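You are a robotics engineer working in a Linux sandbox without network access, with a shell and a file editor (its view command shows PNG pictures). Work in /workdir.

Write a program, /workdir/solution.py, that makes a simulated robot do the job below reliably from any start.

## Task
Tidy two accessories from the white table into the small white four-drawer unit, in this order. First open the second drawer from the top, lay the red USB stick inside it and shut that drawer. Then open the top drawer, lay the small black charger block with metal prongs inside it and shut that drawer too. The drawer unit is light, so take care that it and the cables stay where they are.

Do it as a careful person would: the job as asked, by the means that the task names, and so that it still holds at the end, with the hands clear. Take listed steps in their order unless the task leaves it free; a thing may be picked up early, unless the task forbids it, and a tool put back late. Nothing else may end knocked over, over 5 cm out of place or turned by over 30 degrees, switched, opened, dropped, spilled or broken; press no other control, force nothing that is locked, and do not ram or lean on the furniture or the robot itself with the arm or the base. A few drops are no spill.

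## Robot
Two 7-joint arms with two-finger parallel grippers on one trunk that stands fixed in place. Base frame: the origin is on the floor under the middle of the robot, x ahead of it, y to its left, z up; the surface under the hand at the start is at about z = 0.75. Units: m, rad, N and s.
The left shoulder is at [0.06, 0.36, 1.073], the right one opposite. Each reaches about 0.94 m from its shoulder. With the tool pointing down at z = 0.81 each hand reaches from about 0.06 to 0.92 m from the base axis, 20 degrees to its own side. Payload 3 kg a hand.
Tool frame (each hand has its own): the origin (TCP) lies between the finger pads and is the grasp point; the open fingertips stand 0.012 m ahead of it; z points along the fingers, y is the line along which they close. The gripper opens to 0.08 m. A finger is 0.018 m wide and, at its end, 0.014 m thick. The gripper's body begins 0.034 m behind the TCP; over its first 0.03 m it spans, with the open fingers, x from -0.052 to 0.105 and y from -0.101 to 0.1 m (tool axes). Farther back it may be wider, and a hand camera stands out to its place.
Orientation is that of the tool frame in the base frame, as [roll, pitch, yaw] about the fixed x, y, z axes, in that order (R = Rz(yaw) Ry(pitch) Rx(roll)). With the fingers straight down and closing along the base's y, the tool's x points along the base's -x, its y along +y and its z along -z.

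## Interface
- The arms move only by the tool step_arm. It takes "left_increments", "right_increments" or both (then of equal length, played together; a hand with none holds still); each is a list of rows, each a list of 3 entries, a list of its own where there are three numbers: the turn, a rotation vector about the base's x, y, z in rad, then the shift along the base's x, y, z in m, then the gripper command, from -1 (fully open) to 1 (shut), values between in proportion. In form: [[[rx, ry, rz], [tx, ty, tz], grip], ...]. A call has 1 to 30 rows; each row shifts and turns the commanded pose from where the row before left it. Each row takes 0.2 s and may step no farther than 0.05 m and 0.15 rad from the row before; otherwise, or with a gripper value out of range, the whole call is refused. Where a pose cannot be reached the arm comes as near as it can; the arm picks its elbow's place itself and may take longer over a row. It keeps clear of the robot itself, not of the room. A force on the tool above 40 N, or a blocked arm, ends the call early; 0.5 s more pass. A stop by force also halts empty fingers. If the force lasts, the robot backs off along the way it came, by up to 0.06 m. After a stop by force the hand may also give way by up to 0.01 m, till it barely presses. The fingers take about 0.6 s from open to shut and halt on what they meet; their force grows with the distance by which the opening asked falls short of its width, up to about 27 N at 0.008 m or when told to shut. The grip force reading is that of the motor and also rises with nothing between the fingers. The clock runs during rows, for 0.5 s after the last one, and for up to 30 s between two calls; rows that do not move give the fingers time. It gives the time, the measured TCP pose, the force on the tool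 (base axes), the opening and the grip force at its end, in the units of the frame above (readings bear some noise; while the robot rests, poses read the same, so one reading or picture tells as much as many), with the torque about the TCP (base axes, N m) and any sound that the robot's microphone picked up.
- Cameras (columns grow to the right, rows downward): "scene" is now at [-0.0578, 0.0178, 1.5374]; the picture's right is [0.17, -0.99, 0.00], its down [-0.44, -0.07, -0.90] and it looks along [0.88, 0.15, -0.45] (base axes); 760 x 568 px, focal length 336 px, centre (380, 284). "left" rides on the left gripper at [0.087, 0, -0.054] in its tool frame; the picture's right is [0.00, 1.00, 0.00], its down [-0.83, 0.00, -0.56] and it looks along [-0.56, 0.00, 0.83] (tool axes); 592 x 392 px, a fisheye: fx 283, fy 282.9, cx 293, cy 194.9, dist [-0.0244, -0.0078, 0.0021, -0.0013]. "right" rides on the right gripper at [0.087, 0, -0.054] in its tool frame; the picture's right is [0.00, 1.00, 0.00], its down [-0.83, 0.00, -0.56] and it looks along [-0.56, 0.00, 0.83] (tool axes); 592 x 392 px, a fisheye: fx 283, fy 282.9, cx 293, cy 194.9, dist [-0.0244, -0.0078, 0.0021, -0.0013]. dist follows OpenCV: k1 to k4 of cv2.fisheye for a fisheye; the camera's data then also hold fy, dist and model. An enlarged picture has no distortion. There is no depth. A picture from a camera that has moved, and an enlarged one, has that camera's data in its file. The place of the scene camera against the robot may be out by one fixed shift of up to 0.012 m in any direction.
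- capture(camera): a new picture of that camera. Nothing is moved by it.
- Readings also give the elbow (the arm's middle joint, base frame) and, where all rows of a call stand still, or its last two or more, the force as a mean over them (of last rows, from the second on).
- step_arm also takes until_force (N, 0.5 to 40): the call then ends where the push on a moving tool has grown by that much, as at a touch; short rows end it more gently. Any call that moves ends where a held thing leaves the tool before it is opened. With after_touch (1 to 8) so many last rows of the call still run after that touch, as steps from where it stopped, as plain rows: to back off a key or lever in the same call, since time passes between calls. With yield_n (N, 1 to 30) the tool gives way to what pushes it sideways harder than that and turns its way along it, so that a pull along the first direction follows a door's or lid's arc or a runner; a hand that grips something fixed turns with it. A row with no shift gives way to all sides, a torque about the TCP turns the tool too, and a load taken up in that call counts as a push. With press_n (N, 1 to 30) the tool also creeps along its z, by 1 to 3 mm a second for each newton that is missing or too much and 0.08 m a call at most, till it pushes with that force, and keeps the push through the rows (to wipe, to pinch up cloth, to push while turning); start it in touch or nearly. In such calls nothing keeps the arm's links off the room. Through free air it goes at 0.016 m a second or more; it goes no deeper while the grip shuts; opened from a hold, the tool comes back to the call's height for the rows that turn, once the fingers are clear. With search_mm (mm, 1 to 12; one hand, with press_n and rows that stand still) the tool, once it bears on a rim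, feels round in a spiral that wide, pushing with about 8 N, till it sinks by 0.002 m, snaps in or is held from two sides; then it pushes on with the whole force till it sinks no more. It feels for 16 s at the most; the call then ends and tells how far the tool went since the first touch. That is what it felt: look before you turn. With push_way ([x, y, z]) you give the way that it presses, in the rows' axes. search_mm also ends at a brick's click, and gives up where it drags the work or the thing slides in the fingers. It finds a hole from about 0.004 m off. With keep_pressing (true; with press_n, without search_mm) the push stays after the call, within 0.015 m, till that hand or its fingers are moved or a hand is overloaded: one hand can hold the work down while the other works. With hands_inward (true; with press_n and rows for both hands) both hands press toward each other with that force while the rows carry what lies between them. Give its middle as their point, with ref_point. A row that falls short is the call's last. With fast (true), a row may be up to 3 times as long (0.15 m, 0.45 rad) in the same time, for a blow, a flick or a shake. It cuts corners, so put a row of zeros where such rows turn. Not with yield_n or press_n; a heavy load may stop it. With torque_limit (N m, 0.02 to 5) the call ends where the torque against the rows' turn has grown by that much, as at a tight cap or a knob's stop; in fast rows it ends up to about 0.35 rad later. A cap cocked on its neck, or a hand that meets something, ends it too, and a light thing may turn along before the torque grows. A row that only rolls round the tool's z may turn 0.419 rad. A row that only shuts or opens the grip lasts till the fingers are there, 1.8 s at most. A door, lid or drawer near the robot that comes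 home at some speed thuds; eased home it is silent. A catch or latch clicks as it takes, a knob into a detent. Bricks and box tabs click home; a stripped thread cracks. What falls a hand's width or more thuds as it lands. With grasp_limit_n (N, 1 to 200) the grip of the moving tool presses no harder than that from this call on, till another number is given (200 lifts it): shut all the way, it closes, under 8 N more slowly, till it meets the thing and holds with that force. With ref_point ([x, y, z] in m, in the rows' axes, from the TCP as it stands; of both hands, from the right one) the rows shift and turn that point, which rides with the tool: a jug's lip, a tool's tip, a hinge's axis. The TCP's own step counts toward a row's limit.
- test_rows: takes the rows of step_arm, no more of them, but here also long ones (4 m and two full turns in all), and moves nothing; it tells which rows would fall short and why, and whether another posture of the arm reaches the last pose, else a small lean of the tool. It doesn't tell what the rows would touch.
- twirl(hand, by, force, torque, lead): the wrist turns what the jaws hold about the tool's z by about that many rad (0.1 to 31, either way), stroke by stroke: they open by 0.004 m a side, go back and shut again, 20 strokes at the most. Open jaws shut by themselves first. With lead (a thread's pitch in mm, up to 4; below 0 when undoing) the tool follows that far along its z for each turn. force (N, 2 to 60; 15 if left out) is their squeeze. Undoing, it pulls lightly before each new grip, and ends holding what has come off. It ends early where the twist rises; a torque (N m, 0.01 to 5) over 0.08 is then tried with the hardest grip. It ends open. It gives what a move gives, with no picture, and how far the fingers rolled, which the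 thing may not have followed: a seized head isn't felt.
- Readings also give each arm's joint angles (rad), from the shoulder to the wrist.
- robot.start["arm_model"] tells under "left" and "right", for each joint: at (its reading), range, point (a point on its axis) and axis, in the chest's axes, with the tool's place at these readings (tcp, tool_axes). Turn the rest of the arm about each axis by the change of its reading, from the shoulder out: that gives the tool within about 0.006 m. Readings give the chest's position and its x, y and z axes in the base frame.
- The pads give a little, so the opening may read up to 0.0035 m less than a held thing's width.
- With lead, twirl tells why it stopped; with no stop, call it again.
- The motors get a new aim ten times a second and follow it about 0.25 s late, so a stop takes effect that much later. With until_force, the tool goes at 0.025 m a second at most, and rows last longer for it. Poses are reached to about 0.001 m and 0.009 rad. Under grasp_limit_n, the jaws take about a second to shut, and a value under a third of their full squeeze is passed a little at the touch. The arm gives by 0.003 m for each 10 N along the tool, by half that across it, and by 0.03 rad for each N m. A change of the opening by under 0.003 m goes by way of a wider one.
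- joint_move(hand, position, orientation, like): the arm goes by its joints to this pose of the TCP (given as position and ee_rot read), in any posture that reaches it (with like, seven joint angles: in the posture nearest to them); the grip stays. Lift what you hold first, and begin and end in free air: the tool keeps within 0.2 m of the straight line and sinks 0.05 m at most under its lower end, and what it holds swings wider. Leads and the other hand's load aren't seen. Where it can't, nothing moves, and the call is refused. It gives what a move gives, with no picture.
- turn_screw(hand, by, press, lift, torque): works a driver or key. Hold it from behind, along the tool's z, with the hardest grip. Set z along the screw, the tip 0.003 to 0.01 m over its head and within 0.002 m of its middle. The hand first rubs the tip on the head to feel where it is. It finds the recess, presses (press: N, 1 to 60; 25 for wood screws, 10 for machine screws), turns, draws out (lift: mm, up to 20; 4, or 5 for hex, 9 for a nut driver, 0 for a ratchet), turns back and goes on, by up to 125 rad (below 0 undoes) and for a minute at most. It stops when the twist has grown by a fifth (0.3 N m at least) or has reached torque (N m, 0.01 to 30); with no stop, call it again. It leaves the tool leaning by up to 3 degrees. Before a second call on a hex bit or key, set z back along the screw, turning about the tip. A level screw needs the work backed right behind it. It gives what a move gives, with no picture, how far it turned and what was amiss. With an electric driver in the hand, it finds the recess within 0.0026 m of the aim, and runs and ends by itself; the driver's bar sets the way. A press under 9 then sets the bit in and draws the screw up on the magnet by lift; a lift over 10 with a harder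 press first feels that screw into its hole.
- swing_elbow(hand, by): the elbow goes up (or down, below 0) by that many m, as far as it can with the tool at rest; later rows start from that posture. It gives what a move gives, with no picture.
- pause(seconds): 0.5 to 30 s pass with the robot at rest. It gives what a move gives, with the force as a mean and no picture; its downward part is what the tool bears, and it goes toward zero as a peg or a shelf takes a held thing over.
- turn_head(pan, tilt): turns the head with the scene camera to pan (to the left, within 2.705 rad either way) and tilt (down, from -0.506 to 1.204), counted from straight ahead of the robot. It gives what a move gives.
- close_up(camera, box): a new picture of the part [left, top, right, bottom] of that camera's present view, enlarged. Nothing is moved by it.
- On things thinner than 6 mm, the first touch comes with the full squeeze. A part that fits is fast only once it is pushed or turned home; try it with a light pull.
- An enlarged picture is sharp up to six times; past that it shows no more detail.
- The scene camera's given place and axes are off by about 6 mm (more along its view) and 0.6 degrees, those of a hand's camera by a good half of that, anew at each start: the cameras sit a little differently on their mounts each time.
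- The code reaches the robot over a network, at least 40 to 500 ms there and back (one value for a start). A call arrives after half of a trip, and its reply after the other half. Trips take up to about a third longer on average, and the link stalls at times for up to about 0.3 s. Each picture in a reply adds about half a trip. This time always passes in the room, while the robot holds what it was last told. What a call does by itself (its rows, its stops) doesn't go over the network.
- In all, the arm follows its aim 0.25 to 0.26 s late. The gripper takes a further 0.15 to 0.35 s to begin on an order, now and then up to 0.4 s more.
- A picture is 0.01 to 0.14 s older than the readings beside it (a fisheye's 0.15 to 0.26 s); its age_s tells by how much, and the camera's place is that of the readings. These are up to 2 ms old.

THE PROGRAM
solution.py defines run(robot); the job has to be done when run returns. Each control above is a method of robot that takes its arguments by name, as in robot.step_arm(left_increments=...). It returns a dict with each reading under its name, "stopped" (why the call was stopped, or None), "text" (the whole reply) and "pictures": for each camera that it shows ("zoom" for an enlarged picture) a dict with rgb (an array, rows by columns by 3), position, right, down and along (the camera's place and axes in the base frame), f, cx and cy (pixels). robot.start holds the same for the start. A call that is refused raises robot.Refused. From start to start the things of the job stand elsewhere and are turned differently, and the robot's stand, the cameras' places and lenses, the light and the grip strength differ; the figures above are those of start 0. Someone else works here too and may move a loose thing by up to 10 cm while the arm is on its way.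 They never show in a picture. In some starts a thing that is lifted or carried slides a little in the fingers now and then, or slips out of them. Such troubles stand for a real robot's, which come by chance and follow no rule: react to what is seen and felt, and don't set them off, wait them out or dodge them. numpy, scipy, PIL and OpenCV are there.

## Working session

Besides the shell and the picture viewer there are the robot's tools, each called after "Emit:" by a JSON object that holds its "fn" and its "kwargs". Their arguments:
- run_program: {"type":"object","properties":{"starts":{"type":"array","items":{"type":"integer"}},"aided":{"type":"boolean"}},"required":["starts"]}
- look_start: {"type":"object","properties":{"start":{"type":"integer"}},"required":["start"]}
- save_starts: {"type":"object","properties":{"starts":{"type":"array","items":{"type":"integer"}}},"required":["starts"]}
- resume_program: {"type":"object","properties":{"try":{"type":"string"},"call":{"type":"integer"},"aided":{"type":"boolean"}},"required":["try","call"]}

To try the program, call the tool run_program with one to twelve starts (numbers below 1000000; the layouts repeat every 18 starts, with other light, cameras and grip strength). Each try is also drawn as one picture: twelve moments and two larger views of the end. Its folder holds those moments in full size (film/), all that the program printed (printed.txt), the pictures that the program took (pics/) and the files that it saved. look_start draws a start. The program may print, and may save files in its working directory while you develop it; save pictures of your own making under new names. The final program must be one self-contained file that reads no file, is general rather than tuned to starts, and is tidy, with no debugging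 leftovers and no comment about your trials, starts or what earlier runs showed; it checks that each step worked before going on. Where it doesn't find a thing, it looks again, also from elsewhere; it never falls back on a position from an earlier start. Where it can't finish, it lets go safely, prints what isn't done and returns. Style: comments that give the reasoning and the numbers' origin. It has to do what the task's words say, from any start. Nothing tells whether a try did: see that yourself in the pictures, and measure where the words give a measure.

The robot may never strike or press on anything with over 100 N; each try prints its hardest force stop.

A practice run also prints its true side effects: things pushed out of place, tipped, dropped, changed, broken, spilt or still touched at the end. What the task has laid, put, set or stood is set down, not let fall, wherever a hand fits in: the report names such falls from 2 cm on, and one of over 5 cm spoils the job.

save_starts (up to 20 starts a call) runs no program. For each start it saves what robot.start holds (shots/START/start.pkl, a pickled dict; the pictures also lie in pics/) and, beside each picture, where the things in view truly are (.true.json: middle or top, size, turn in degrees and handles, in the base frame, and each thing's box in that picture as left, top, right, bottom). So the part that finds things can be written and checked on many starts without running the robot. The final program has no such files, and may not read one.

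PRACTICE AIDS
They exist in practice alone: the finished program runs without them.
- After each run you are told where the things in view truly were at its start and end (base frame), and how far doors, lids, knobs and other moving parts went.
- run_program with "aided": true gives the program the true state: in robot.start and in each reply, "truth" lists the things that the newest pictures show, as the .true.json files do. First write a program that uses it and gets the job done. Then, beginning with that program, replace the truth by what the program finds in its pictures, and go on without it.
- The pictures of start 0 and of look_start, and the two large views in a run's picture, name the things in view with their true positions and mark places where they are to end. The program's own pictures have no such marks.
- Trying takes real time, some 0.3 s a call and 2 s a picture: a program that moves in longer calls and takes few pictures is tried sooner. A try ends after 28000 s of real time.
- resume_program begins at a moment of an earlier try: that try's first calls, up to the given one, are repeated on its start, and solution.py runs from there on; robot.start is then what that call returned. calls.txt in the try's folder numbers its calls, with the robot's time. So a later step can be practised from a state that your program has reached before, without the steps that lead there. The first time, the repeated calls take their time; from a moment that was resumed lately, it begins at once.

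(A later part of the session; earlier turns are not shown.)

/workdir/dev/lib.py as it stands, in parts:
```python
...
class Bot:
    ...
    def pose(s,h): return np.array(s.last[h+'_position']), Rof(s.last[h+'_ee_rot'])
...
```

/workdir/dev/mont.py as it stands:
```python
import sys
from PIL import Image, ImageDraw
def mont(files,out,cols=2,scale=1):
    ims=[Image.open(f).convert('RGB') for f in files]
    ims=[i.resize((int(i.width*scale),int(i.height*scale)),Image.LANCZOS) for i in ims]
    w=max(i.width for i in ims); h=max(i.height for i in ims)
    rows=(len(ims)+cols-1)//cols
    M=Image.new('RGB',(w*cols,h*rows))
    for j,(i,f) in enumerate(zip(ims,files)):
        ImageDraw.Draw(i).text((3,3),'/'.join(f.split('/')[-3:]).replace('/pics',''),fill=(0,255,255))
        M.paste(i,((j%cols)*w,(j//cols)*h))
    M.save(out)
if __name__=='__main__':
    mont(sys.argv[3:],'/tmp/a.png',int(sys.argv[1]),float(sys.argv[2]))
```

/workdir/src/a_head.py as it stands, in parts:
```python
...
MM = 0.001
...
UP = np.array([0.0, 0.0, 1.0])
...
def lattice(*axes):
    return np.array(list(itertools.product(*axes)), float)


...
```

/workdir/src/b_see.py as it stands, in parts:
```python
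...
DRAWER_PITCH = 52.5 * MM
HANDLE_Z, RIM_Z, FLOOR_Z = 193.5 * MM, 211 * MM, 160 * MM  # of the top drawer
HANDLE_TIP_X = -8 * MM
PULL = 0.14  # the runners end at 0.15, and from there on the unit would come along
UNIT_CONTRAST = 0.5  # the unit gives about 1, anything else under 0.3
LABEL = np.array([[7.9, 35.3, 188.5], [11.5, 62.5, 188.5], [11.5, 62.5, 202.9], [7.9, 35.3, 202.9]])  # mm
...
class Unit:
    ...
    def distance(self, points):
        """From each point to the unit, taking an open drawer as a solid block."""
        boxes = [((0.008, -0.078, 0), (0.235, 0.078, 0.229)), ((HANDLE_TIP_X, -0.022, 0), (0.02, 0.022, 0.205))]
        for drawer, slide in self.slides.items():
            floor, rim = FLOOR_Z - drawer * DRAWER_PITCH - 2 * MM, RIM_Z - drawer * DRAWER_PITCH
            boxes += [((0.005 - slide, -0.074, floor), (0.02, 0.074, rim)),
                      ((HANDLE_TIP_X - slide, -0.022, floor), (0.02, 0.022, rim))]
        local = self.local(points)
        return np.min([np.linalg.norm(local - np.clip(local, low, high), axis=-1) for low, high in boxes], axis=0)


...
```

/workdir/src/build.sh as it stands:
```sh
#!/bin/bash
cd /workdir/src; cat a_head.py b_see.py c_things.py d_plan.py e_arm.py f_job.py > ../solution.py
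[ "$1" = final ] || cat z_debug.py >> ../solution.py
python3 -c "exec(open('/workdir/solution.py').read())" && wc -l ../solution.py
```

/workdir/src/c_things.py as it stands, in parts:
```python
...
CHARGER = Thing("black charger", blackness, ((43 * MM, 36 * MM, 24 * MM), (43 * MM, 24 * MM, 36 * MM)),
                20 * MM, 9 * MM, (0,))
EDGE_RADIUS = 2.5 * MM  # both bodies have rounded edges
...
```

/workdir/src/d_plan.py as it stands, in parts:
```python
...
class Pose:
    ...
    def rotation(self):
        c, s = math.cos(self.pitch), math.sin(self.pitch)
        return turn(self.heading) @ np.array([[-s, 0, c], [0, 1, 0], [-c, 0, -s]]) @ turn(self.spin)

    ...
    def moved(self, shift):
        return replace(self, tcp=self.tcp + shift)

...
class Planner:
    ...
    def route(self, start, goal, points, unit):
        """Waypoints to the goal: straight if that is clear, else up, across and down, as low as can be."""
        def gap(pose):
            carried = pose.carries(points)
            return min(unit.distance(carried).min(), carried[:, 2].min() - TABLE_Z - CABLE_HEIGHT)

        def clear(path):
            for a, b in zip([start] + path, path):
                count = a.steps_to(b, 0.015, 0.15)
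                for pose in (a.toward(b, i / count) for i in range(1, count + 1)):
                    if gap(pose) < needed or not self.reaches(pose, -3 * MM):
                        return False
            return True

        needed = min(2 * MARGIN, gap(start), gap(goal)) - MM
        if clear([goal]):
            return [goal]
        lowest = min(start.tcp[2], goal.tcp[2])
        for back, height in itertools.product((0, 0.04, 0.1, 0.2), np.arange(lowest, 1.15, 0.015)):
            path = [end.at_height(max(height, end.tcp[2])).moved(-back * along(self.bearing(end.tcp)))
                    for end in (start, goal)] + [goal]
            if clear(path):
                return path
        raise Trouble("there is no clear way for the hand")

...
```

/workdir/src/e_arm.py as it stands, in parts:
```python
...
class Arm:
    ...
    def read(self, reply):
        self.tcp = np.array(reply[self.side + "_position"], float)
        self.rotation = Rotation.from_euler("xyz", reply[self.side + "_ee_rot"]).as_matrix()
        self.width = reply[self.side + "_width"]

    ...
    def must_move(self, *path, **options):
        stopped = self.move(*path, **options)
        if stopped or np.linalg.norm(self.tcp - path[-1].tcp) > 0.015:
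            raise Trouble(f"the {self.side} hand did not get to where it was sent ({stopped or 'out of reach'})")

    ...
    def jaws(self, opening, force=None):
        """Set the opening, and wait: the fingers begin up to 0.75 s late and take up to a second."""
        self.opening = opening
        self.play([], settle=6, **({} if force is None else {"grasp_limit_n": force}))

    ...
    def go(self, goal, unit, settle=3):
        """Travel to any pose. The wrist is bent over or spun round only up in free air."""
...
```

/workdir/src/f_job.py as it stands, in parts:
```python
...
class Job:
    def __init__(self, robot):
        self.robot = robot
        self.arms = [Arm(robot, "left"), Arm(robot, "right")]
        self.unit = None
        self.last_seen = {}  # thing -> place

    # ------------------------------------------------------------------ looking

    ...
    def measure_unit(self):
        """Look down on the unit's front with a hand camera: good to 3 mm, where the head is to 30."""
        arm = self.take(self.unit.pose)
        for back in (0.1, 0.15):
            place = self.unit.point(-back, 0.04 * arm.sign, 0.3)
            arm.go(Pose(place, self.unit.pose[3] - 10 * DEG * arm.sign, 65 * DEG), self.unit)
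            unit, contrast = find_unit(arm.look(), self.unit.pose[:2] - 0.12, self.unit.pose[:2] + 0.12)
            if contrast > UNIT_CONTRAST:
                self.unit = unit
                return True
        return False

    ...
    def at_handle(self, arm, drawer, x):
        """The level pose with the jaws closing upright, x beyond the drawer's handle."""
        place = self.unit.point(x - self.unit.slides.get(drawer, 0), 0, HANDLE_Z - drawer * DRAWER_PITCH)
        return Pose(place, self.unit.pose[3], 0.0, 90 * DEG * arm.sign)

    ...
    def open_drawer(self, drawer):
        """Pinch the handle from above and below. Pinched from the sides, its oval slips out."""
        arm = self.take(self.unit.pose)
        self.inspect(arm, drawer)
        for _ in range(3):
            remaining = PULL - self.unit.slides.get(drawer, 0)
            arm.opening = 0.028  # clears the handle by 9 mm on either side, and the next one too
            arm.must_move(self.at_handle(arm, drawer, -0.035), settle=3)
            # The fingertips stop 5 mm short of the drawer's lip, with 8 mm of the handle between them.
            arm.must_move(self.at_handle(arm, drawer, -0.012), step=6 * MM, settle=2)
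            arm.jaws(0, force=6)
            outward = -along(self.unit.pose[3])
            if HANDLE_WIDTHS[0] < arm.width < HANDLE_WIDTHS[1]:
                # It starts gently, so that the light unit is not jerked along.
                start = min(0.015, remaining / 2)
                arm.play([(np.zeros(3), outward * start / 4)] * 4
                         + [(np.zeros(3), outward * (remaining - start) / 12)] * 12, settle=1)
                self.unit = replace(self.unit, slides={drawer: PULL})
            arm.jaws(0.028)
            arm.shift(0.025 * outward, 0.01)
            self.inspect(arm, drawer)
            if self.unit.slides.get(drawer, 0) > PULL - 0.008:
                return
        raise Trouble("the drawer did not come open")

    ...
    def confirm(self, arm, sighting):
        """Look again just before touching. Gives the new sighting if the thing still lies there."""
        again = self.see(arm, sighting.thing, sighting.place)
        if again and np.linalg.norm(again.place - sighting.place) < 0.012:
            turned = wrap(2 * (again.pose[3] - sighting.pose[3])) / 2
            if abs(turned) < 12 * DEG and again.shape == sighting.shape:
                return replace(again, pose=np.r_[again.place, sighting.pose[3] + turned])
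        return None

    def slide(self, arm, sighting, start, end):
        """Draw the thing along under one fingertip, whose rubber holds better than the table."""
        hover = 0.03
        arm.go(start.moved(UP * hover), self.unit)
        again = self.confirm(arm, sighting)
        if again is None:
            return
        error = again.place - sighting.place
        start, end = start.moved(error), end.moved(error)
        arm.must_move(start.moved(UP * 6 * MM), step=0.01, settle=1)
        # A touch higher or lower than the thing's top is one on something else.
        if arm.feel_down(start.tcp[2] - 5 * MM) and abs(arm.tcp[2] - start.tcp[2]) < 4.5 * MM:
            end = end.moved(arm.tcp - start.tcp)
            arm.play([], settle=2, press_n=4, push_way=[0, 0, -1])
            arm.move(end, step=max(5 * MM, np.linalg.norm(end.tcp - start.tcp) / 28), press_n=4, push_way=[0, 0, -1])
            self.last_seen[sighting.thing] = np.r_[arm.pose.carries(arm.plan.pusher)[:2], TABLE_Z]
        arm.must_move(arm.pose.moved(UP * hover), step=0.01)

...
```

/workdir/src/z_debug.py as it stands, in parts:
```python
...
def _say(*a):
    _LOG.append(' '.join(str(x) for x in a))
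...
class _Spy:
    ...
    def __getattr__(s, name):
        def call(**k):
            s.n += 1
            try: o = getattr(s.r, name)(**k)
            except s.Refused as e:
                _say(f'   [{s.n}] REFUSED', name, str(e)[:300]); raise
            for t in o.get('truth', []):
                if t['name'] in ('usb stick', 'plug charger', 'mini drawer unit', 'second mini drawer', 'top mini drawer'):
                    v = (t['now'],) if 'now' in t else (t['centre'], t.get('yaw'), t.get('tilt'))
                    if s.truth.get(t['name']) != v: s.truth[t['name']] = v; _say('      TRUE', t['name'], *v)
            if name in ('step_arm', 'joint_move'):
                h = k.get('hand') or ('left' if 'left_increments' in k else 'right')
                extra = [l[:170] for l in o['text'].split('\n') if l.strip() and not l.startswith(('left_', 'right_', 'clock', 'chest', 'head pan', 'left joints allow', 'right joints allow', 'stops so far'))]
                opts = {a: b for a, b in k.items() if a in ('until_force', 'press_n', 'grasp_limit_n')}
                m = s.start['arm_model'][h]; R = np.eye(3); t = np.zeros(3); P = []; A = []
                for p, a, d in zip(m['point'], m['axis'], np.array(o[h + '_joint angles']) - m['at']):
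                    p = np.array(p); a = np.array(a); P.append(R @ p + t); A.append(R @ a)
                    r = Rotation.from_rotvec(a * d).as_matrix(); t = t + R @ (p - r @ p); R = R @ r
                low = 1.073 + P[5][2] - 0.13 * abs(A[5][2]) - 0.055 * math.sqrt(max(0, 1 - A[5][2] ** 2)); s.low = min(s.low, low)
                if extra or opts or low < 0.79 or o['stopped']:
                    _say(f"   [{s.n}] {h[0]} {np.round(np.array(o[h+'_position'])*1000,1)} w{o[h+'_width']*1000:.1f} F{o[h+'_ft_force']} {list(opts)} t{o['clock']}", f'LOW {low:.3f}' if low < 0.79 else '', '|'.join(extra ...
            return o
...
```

View /workdir/runs/009_start2/film.png

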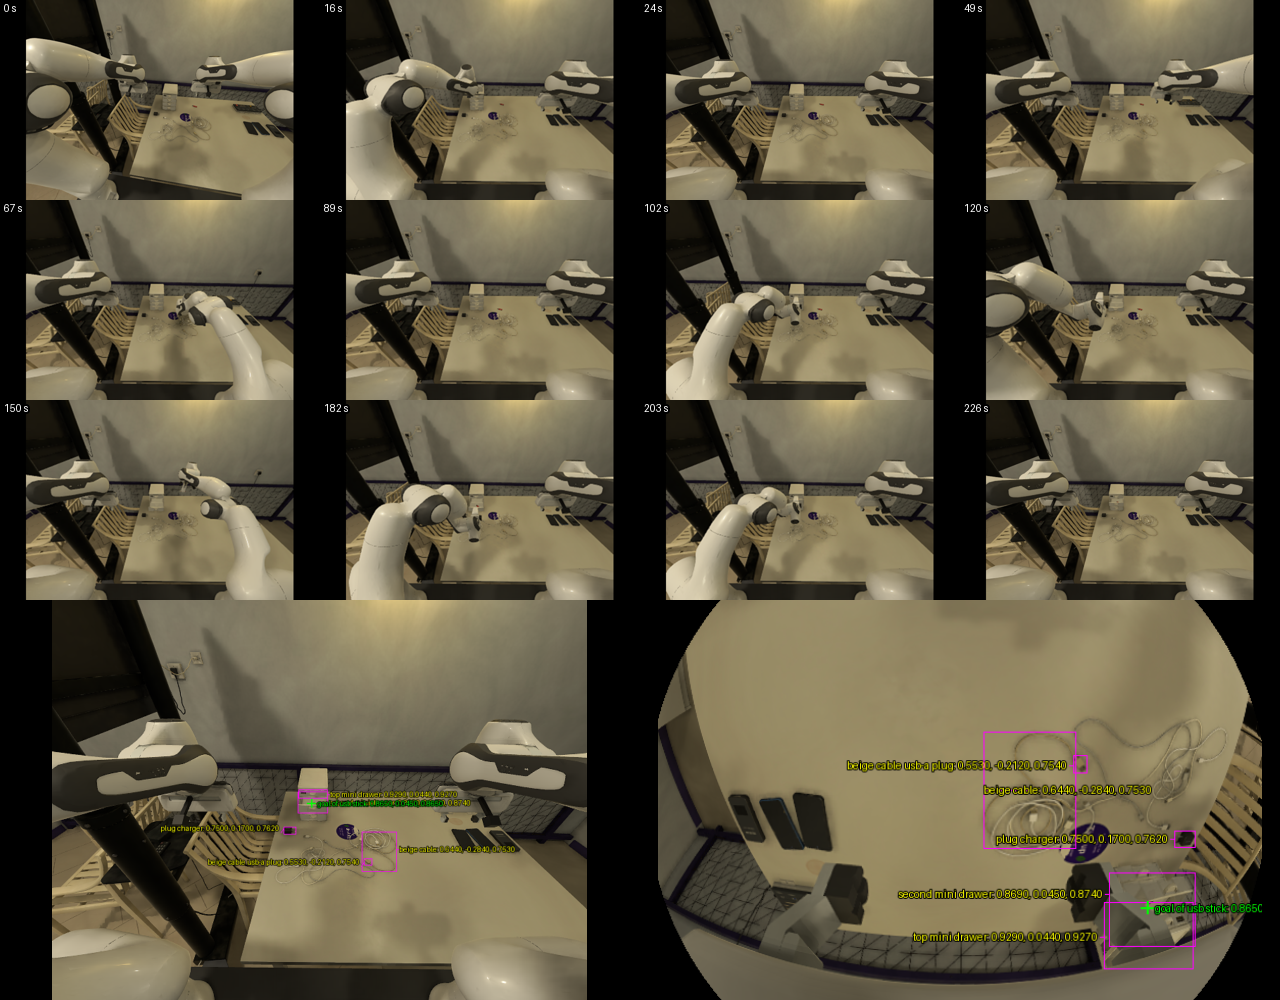

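```bash
cd /workdir/src; python3 - <<'E'
def sub(f,a,b):
    s=open(f).read(); assert a in s,(f,a); open(f,'w').write(s.replace(a,b))
sub('f_job.py','''            arm.opening = 0
            arm.must_move(self.at_handle(arm, drawer, touching - 0.012), settle=4)
''','''            arm.jaws(0, force=20)  # before they get there, or they would catch the handle
            arm.must_move(self.at_handle(arm, drawer, touching - 0.012), settle=2)
''')
sub('b_see.py','HANDLE_Z, RIM_Z, FLOOR_Z = 193.5 * MM, 211 * MM, 160 * MM','HANDLE_Z, RIM_Z, FLOOR_Z, UNDERSIDE_Z = 193.5 * MM, 211 * MM, 167 * MM, 160 * MM')
sub('b_see.py','''            floor, rim = FLOOR_Z - drawer * DRAWER_PITCH - 2 * MM, RIM_Z - drawer * DRAWER_PITCH
            boxes += [((0.005 - slide, -0.074, floor), (0.02, 0.074, rim)),
                      ((HANDLE_TIP_X - slide, -0.022, floor), (0.02, 0.022, rim))]''','''            bottom, rim = UNDERSIDE_Z - drawer * DRAWER_PITCH, RIM_Z - drawer * DRAWER_PITCH
            boxes += [((0.005 - slide, -0.074, bottom), (0.02, 0.074, rim)),
                      ((HANDLE_TIP_X - slide, -0.022, bottom), (0.02, 0.022, rim))]''')
sub('d_plan.py','''        lowest = min(start.tcp[2], goal.tcp[2])
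        for back, height in itertools.product((0, 0.04, 0.1, 0.2), np.arange(lowest, 1.15, 0.015)):
''','''        detours = lattice((0, 0.02, 0.05, 0.1, 0.2), np.arange(min(start.tcp[2], goal.tcp[2]), 1.15, 0.015))
        for back, height in detours[np.argsort(detours @ (0.7, 1))]:
''')
sub('c_things.py','20 * MM, 9 * MM, (0,))','20 * MM, 6 * MM, (0,))')
sub('z_debug.py',"if extra or opts or low < 0.79 or o['stopped']:","want = (1 - k[h + '_increments'][-1][2]) * 0.04 if name == 'step_arm' else o[h + '_width']\n                if extra or opts or low < 0.79 or o['stopped'] or abs(want - o[h + '_width']) > 0.002:")
sub('z_debug.py',"extra = [l[:170] for","extra = [l[:100] for")
sub('z_debug.py',"if s.truth.get(t['name']) != v: s.truth[t['name']] = v; _say('      TRUE', t['name'], *v)","""x = np.array([t['now']] if 'now' in t else [*t['centre'], (t.get('yaw') or 0) / 1000, (t.get('tilt') or 0) / 1000])
                    if np.abs(s.truth.get(t['name'], 9) - x).max() > 0.0012: s.truth[t['name']] = x; _say('      TRUE', t['name'].split()[0], *v)""")
E
./build.sh
```

```text
1213 ../solution.py
```

Emit:
{"fn": "run_program", "kwargs": {"starts": [1], "aided": true}}

```text
start 1: the program ran to its end; ended at 609 s after 152 calls; force stops 0; side effects: none; picture: runs/010_start1/film.png
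truly, at the start (base frame, m): second mini drawer middle [0.982, -0.006, 0.874], slid to 0.0 (shut 0.0, open 0.15); usb stick middle [0.887, -0.143, 0.754], turned -27.0 degrees; top mini drawer middle [0.982, -0.006, 0.927], slid to 0.0 (shut 0.0, open 0.15); plug charger middle [0.8, 0.12, 0.762], turned -90.0 degrees; thin white cable usb-c plug middle [0.577, 0.058, 0.753], turned 4.0 degrees; beige cable usb-a plug middle [0.603, -0.262, 0.754], turned 132.0 degrees; grey cable usb-a plug middle [0.616, 0.021, 0.754], turned -88.0 degrees; thin white cable middle [0.61, 0.007, 0.752]; grey cable middle [0.589, -0.121, 0.753]; beige cable usb-c plug middle [0.677, -0.247, 0.753], turned -104.0 degrees; ivory cable middle [0.652, -0.152, 0.752]; thick white cable usb-c plug middle [0.697, -0.22, 0.753], turned -42.0 degrees; beige cable middle [0.694, -0.334, 0.753]; ivory cable usb-c plug middle [0.681, -0.001, 0.753], turned 27.0 degrees; thick white cable usb-a plug middle [0.719, -0.331, 0.754], turned -88.0 degrees; ivory cable usb-a plug middle [0.739, -0.252, 0.754], turned -106.0 degrees
truly, at the end (base frame, m): second mini drawer middle [0.982, -0.006, 0.874], slid to 0.0 (shut 0.0, open 0.15); usb stick middle [0.887, -0.143, 0.754], turned -27.0 degrees; top mini drawer middle [0.982, -0.006, 0.927], slid to 0.0 (shut 0.0, open 0.15); plug charger middle [0.8, 0.12, 0.762], turned -90.0 degrees; beige cable usb-a plug middle [0.603, -0.262, 0.754], turned 132.0 degrees
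truly, parts that move: second mini drawer slides from 0 (shut) to 150 (open) mm: 0 at the start, 0 to 0 on the way, 0 at the end; top mini drawer slides from 0 (shut) to 150 (open) mm: 0 at the start, 0 to 0 on the way, 0 at the end; third mini drawer slides from 0 (shut) to 150 (open) mm: 0 at the start, 0 to 0 on the way, 0 at the end; bottom mini drawer slides from 0 (shut) to 150 (open) mm: 0 at the start, 0 to 0 on the way, 0 at the end
Stopped: the red USB stick could not be picked up and laid in. Not done: lay the USB stick in the second drawer; shut the second drawer; lay the charger in the top drawer; shut the top drawer.
```

```bash
cd /workdir; head -24 runs/010_start1/debug.txt | cut -c1-200; tail -1 runs/010_start1/debug.txt; ls runs/010_start1/pics | grep png | head -12 | tr '\n' ' '; python3 dev/mont.py 2 1 $(ls runs/010_start1/pics/*_right.png | sed -n 3,4p) $(ls runs/009_start2/pics/*_right.png | sed -n '3p;6p')
```

```text
      TRUE second 0.0
      TRUE usb [0.887, -0.143, 0.754] -27.0 0
      TRUE top 0.0
      TRUE plug [0.8, 0.12, 0.762] -90.0 0
   find_unit = (U[886.3   2.5 752.7] -1.3 {},0.986)
      TRUE mini [1.001, -0.006, 0.864] -90.0 0
   find_unit = (U[879.3  -5.3 748.2] -0.8 {},0.659)
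> locate (stick)
   see = S[ 881.5 -139.9] 154deg w18 c0.78
   locate = (right,S[ 881.5 -139.9] 154deg w18 c0.78)
> slide (right,S[ 881.5 -139.9] 154deg w18 c0.78,P[ 892 -186  777][   5   60 -187],P[ 910 -284  777][   5   60 -187])
   see = None
> locate (stick)
   see = S[ 881.5 -140.6] 153deg w18 c0.73
   locate = (right,S[ 881.5 -140.6] 153deg w18 c0.73)
> slide (right,S[ 881.5 -140.6] 153deg w18 c0.73,P[ 892 -186  777][   5   60 -187],P[ 892 -316  777][   5   60 -187])
   see = None
> locate (stick)
   see = S[ 881.9 -140.5] 152deg w18 c0.71
   locate = (right,S[ 881.9 -140.5] 152deg w18 c0.71)
> slide (right,S[ 881.9 -140.5] 152deg w18 c0.71,P[ 893 -186  777][   5   60 -187],P[ 893 -326  777][   5   60 -187])
   see = None
> locate (stick)
   see = S[ 881.5 -140.6] 153deg w18 c0.70
calls 152 low 0.88 real 745
000_left.png 000_right.png 000_scene.png 005_scene.png 006_zoom.png 009_left.png 014_scene.png 015_zoom.png 018_right.png 026_right.png 034_right.png 042_right.png 
```

View /tmp/a.png

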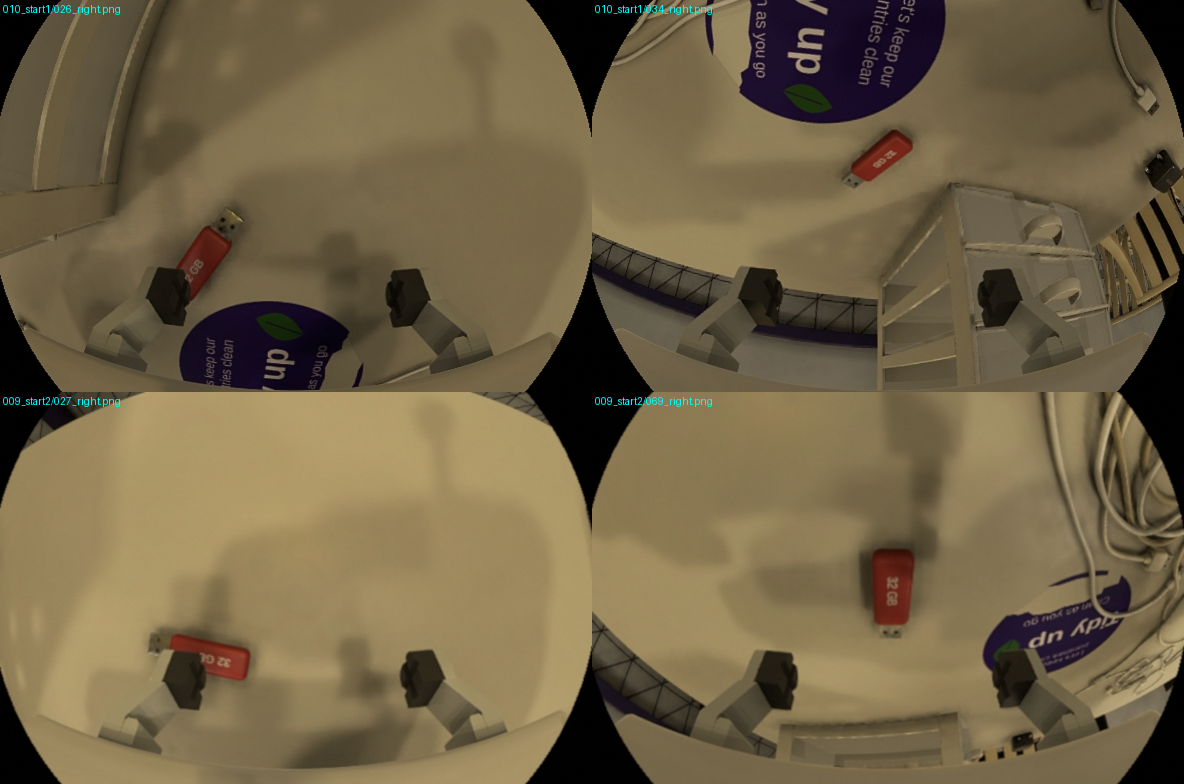

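```bash
cd /workdir/src; cat > /tmp/sub.py <<'E'
def sub(f,a,b):
    f='/workdir/src/'+f; s=open(f).read(); assert s.count(a)==1,(f,a,s.count(a)); open(f,'w').write(s.replace(a,b))
E
python3 - <<'E'
exec(open('/tmp/sub.py').read())
sub('f_job.py','''        hover = 0.03
        arm.go(start.moved(UP * hover), self.unit)
''','''        arm.go(start.moved(UP * 0.01 - 0.07 * start.rotation[:, 2]), self.unit)  # nearer, the finger would hide it
''')
sub('f_job.py','''        arm.must_move(start.moved(UP * 6 * MM), step=0.01, settle=1)
''','''        arm.must_move(start.moved(UP * 0.015), start.moved(UP * 6 * MM), step=0.012, settle=2)
''')
sub('f_job.py',"arm.must_move(arm.pose.moved(UP * hover), step=0.01)","arm.must_move(arm.pose.moved(UP * 0.03), step=0.01)")
sub('f_job.py','''                return replace(again, pose=np.r_[again.place, sighting.pose[3] + turned])
        return None
''','''                return replace(again, pose=np.r_[again.place, sighting.pose[3] + turned])
        # If it was doubted here before and then found in the same place again, the hand only hides it.
        doubted, self.doubted = self.doubted, sighting.place
        return sighting if np.linalg.norm(doubted - sighting.place) < 3 * MM else None
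''')
sub('f_job.py','''        self.last_seen = {}  # thing -> place
''','''        self.last_seen = {}  # thing -> place
        self.doubted = np.full(3, np.inf)  # where a last look before touching did not bear out the first
''')
sub('f_job.py',"0.04 * arm.sign, 0.3)","0.04 * arm.sign, 0.275)")
sub('b_see.py',"UNIT_CONTRAST = 0.5 ","UNIT_CONTRAST = 0.45 ")
E
./build.sh
```

```text
1215 ../solution.py
```

Emit:
{"fn": "run_program", "kwargs": {"starts": [1,12], "aided": true}}

```text
start 1: the program ran to its end; ended at 380 s after 134 calls; force stops 0; side effects: none; picture: runs/011_start1/film.png
truly, at the start (base frame, m): second mini drawer middle [0.982, -0.006, 0.874], slid to 0.0 (shut 0.0, open 0.15); usb stick middle [0.887, -0.143, 0.754], turned -27.0 degrees; top mini drawer middle [0.982, -0.006, 0.927], slid to 0.0 (shut 0.0, open 0.15); plug charger middle [0.8, 0.12, 0.762], turned -90.0 degrees; thin white cable usb-c plug middle [0.577, 0.058, 0.753], turned 4.0 degrees; beige cable usb-a plug middle [0.603, -0.262, 0.754], turned 132.0 degrees; grey cable usb-a plug middle [0.616, 0.021, 0.754], turned -88.0 degrees; thin white cable middle [0.61, 0.007, 0.752]; grey cable middle [0.589, -0.121, 0.753]; beige cable usb-c plug middle [0.677, -0.247, 0.753], turned -104.0 degrees; ivory cable middle [0.652, -0.152, 0.752]; thick white cable usb-c plug middle [0.697, -0.22, 0.753], turned -42.0 degrees; beige cable middle [0.694, -0.334, 0.753]; ivory cable usb-c plug middle [0.681, -0.001, 0.753], turned 27.0 degrees; thick white cable usb-a plug middle [0.719, -0.331, 0.754], turned -88.0 degrees; ivory cable usb-a plug middle [0.739, -0.252, 0.754], turned -106.0 degrees
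truly, at the end (base frame, m): second mini drawer middle [0.979, -0.006, 0.874], slid to 0.0005 (shut 0.0, open 0.15); top mini drawer middle [0.979, -0.006, 0.927], slid to 0.0006 (shut 0.0, open 0.15); plug charger middle [0.962, -0.019, 0.929], turned -31.0 degrees; drawer top [0.975, -0.006, 0.917], turned -91.0 degrees; beige cable usb-a plug middle [0.603, -0.262, 0.754], turned 132.0 degrees
truly, parts that move: second mini drawer slides from 0 (shut) to 150 (open) mm: 0 at the start, 0 to 137.2 on the way, 0.5 at the end; top mini drawer slides from 0 (shut) to 150 (open) mm: 0 at the start, 0 to 139.1 on the way, 0.6 at the end; third mini drawer slides from 0 (shut) to 150 (open) mm: 0 at the start, 0 to 0 on the way, 0 at the end; bottom mini drawer slides from 0 (shut) to 150 (open) mm: 0 at the start, 0 to 0.1 on the way, 0.1 at the end
The USB stick is in the second drawer, the charger in the top one, and both are shut.

start 12: the program ran to its end; ended at 352 s after 141 calls; force stops 0; side effects: none; picture: runs/011_start12/film.png
truly, at the start (base frame, m): second mini drawer middle [0.982, 0.093, 0.874], slid to 0.0 (shut 0.0, open 0.15); usb stick middle [0.891, -0.248, 0.754], turned -121.0 degrees; top mini drawer middle [0.982, 0.093, 0.927], slid to 0.0 (shut 0.0, open 0.15); plug charger middle [0.8, 0.22, 0.762], turned -90.0 degrees; thin white cable usb-c plug middle [0.577, 0.158, 0.753], turned 4.0 degrees; grey cable usb-a plug middle [0.616, 0.121, 0.754], turned -89.0 degrees; thin white cable middle [0.61, 0.107, 0.752]; ivory cable usb-c plug middle [0.681, 0.099, 0.753], turned 27.0 degrees; thin white cable usb-a plug middle [0.761, 0.125, 0.754], turned 177.0 degrees; beige cable usb-a plug middle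 [0.603, -0.162, 0.754], turned 132.0 degrees; beige cable usb-c plug middle [0.677, -0.147, 0.753], turned -104.0 degrees; thick white cable usb-c plug middle [0.697, -0.12, 0.753], turned -42.0 degrees; beige cable middle [0.694, -0.234, 0.753]; ivory cable middle [0.651, -0.053, 0.752]; thick white cable usb-a plug middle [0.719, -0.231, 0.754], turned -88.0 degrees; grey cable middle [0.589, -0.021, 0.753]
truly, at the end (base frame, m): second mini drawer middle [0.978, 0.094, 0.874], slid to 0.0013 (shut 0.0, open 0.15); usb stick middle [0.931, 0.078, 0.869], turned -179.0 degrees; top mini drawer middle [0.98, 0.094, 0.927], slid to -0.0 (shut 0.0, open 0.15); plug charger middle [0.961, 0.087, 0.929], turned -22.0 degrees; thin white cable usb-c plug middle [0.577, 0.158, 0.753], turned 4.0 degrees
truly, parts that move: second mini drawer slides from 0 (shut) to 150 (open) mm: 0 at the start, 0 to 138.6 on the way, 1.3 at the end; top mini drawer slides from 0 (shut) to 150 (open) mm: 0 at the start, 0 to 139.5 on the way, -0 at the end; third mini drawer slides from 0 (shut) to 150 (open) mm: 0 at the start, 0 to 0.1 on the way, 0.1 at the end; bottom mini drawer slides from 0 (shut) to 150 (open) mm: 0 at the start, 0 to 0.3 on the way, 0.2 at the end
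The USB stick is in the second drawer, the charger in the top one, and both are shut.
```

```bash
cd /workdir; cut -c1-170 runs/011_start1/debug.txt
```

```text
      TRUE second 0.0
      TRUE usb [0.887, -0.143, 0.754] -27.0 0
      TRUE top 0.0
      TRUE plug [0.8, 0.12, 0.762] -90.0 0
   find_unit = (U[886.1   2.5 752.8] -1.5 {},0.967)
      TRUE mini [1.001, -0.006, 0.864] -90.0 0
   find_unit = (U[879.4  -5.5 748.9] -0.4 {},0.597)
> locate (stick)
   see = S[ 881.4 -140.1] 154deg w18 c0.79
   locate = (right,S[ 881.4 -140.1] 154deg w18 c0.79)
> slide (right,S[ 881.4 -140.1] 154deg w18 c0.79,P[ 892 -186  777][   5   60 -187],P[ 910 -284  777][   5   60 -187])
   see = S[ 881.3 -139.6] 154deg w18 c0.55
   [21] r [ 893.  -185.   776.9] w80.1 F[-1.1, 0.4, -0.1] ['until_force'] t67.2  stopped in row 7 (right hand): the force on the tool changed by as much as was asked; the
   [22] r [ 893.2 -185.1  776.8] w80.0 F[0.2, -0.1, 5.2] ['press_n'] t68.5  
      TRUE usb [0.905, -0.241, 0.754] -26.0 0
   [23] r [ 911.2 -282.8  777. ] w80.1 F[1.0, -0.1, 4.1] ['press_n'] t73.4  
> locate (stick)
   see = S[ 899.1 -238.3] 153deg w18 c0.70
   locate = (right,S[ 899.1 -238.3] 153deg w18 c0.70)
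> open_drawer (1)
   fit_unit (U[879.5  -5.5 750.8] -0.5 {},1.479)
   fit_slide = (-0.001,1.617)
   [37] r [865.7  -5.7 891.1] w9.3 F[0.3, 0.3, 0.4] ['grasp_limit_n'] t117.1  
      TRUE second 0.1372
      TRUE mini [0.999, -0.006, 0.864] -90.0 0
   [38] r [726.7  -5.3 891.1] w9.3 F[-0.6, 0.2, 0.0] [] t121.4  
   fit_unit (U[878.3  -6.7 751.2] 0.2 {1: 140.0},0.926)
   fit_slide = (0.139,1.117)
> locate (stick)
   see = S[ 899. -238.] 153deg w18 c0.71
   locate = (right,S[ 899. -238.] 153deg w18 c0.71)
> pick (right,S[ 899. -238.] 153deg w18 c0.71,P[ 899 -238  762][-27  65   0],0.038)
   see = S[ 899.3 -238. ] 153deg w18 c0.74
   [49] r [ 898.7 -237.4  777.8] w58.5 F[-0.7, -0.2, -0.9] [] t147.4  
   [50] r [ 898.9 -237.2  765. ] w40.6 F[-0.5, 0.4, 0.4] ['until_force'] t150.6  stopped in row 11 (right hand): the force on the tool changed by as much as was asked; th
   [52] r [ 898.8 -237.2  766.4] w17.4 F[0.6, -0.2, -0.2] ['grasp_limit_n'] t155.8  
      TRUE usb [0.904, -0.24, 0.785] -27.0 0
   [53] r [ 897.9 -236.8  796.9] w17.4 F[-0.6, 0.4, -0.1] [] t157.8  
   pick = True
> lay (right,S[ 899. -238.] 153deg w18 c0.71,1)
   lay = P[809 -17 888][ 5 70  0]
      TRUE usb [0.706, -0.27, 0.784] -27.0 0
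   [54] r [ 699.9 -266.4  796.1] w17.4 F[0.8, -0.2, -0.4] [] t161.5  
      TRUE usb [0.634, -0.099, 0.946] 6.0 5
   [55] r [ 628.4 -100.1  958.1] w17.4 F[0.4, 0.4, 0.4] [] t165.0  
      TRUE usb [0.815, -0.017, 0.944] 6.0 5
   [56] r [809.6 -17.9 956.3] w17.4 F[0.6, -0.4, -0.5] [] t168.4  
      TRUE usb [0.815, -0.015, 0.896] 6.0 5
   [57] r [808.9 -15.8 908.2] w17.4 F[0.4, 0.0, -0.1] [] t170.5  
      TRUE usb [0.815, -0.016, 0.875] 6.0 5
   [58] r [808.9 -16.2 887.1] w17.4 F[-0.3, -0.9, -0.4] ['until_force'] t174.4  
      TRUE usb [0.815, -0.016, 0.869] 6.0 0
> lies_in (right,stick,1)
   lies_in = True
> shut_drawer (1)
   fit_unit (U[878.1  -6.8 751.4] 0.6 {1: 139.0},0.895)
   fit_slide = (0.139,1.051)
   [68] r [690.5  -8.5 893.6] w0.0 F[0.4, -0.4, 0.0] ['grasp_limit_n'] t202.7  
      TRUE second 0.0171
      TRUE usb [0.935, -0.016, 0.869] 5.0 0
      TRUE second 0.0005
      TRUE usb [0.952, -0.016, 0.869] 5.0 0
   fit_unit (U[878.   -5.3 750.9] -0.8 {},1.451)
   fit_slide = (0.000,1.603)
> locate (charger)
   see = S[799.  130.8] 78deg w36 c0.74
   locate = (left,S[799.  130.8] 78deg w36 c0.74)
> open_drawer (0)
   fit_unit (U[878.3  -4.8 750.7] -0.9 {},1.339)
   fit_slide = (-0.001,2.148)
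   [90] r [844.6  -4.2 944.1] w55.9 F[0.5, -1.1, 0.6] [] t257.4  
   [92] r [866.3  -4.1 943.8] w9.3 F[0.3, 0.0, 0.2] ['grasp_limit_n'] t263.2  
      TRUE usb [0.95, -0.015, 0.869] 5.0 0
      TRUE top 0.1391
   [93] r [725.6  -1.5 943.6] w9.3 F[0.5, -0.1, 0.6] [] t267.5  
   fit_unit (U[877.4  -4.4 750.7] -0.6 {0: 140.0},0.581)
   fit_slide = (0.140,2.294)
> locate (charger)
   see = S[800.5 132.9] 92deg w36 c0.45
   locate = (left,S[800.5 132.9] 92deg w36 c0.45)
> pick (left,S[800.5 132.9] 92deg w36 c0.45,P[801 133 768][-88  85   0],0.056)
   see = S[800.5 130.9] 93deg w36 c0.49
   [106] l [799.6 131.4 767.5] w56.1 F[0.2, 0.0, -0.8] ['until_force'] t304.7  
   [107] l [799.7 131.4 767.6] w35.9 F[0.4, 0.0, 0.5] ['grasp_limit_n'] t308.1  
      TRUE plug [0.8, 0.12, 0.794] -90.0 1
   [108] l [800.1 131.5 799.3] w35.9 F[-0.1, 0.4, -1.0] [] t310.1  
   pick = True
> lay (left,S[800.5 132.9] 92deg w36 c0.45,0)
   lay = P[812  -4 943][-26  78   0]
      TRUE plug [0.608, 0.178, 0.793] -90.0 0
   [109] l [607.5 188.9 798.1] w35.9 F[0.6, 0.3, -0.6] [] t313.9  
      TRUE plug [0.645, 0.08, 1.008] -28.0 8
   [110] l [ 634.1   85.  1012.1] w35.9 F[0.0, -0.4, 0.1] [] t317.5  
      TRUE plug [0.823, -0.01, 1.011] -28.0 8
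   [111] l [ 812.1   -4.1 1014.5] w35.9 F[-0.8, -0.5, -0.8] [] t320.9  
      TRUE plug [0.823, -0.008, 0.958] -28.0 7
   [112] l [812.2  -2.5 962.1] w35.9 F[0.0, 0.4, -1.0] [] t323.2  
      TRUE plug [0.823, -0.009, 0.938] -28.0 8
   [113] l [812.   -3.7 942.2] w36.0 F[-0.4, 0.9, -0.1] ['until_force'] t327.0  
      TRUE plug [0.825, -0.017, 0.929] -31.0 0
> lies_in (left,charger,0)
   lies_in = True
> shut_drawer (0)
   fit_unit (U[876.5  -4.8 751.1] -0.6 {0: 140.0},0.549)
   fit_slide = (0.139,2.226)
   [124] r [687.3  -2.4 943.8] w0.0 F[-0.4, -0.1, -0.2] ['grasp_limit_n'] t356.9  
      TRUE top 0.1366
      TRUE plug [0.827, -0.017, 0.929] -31.0 0
      TRUE top 0.0158
      TRUE plug [0.947, -0.019, 0.929] -31.0 0
      TRUE top 0.0006
      TRUE plug [0.962, -0.019, 0.929] -31.0 0
   [128] r [858.1  -4.4 945. ] w0.0 F[-0.2, 0.0, -0.2] [] t366.6  heard: thud
   fit_unit (U[876.6  -3.4 751.1] -1.0 {},1.351)
   fit_slide = (-0.001,2.129)
calls 134 low 0.834 real 524
```

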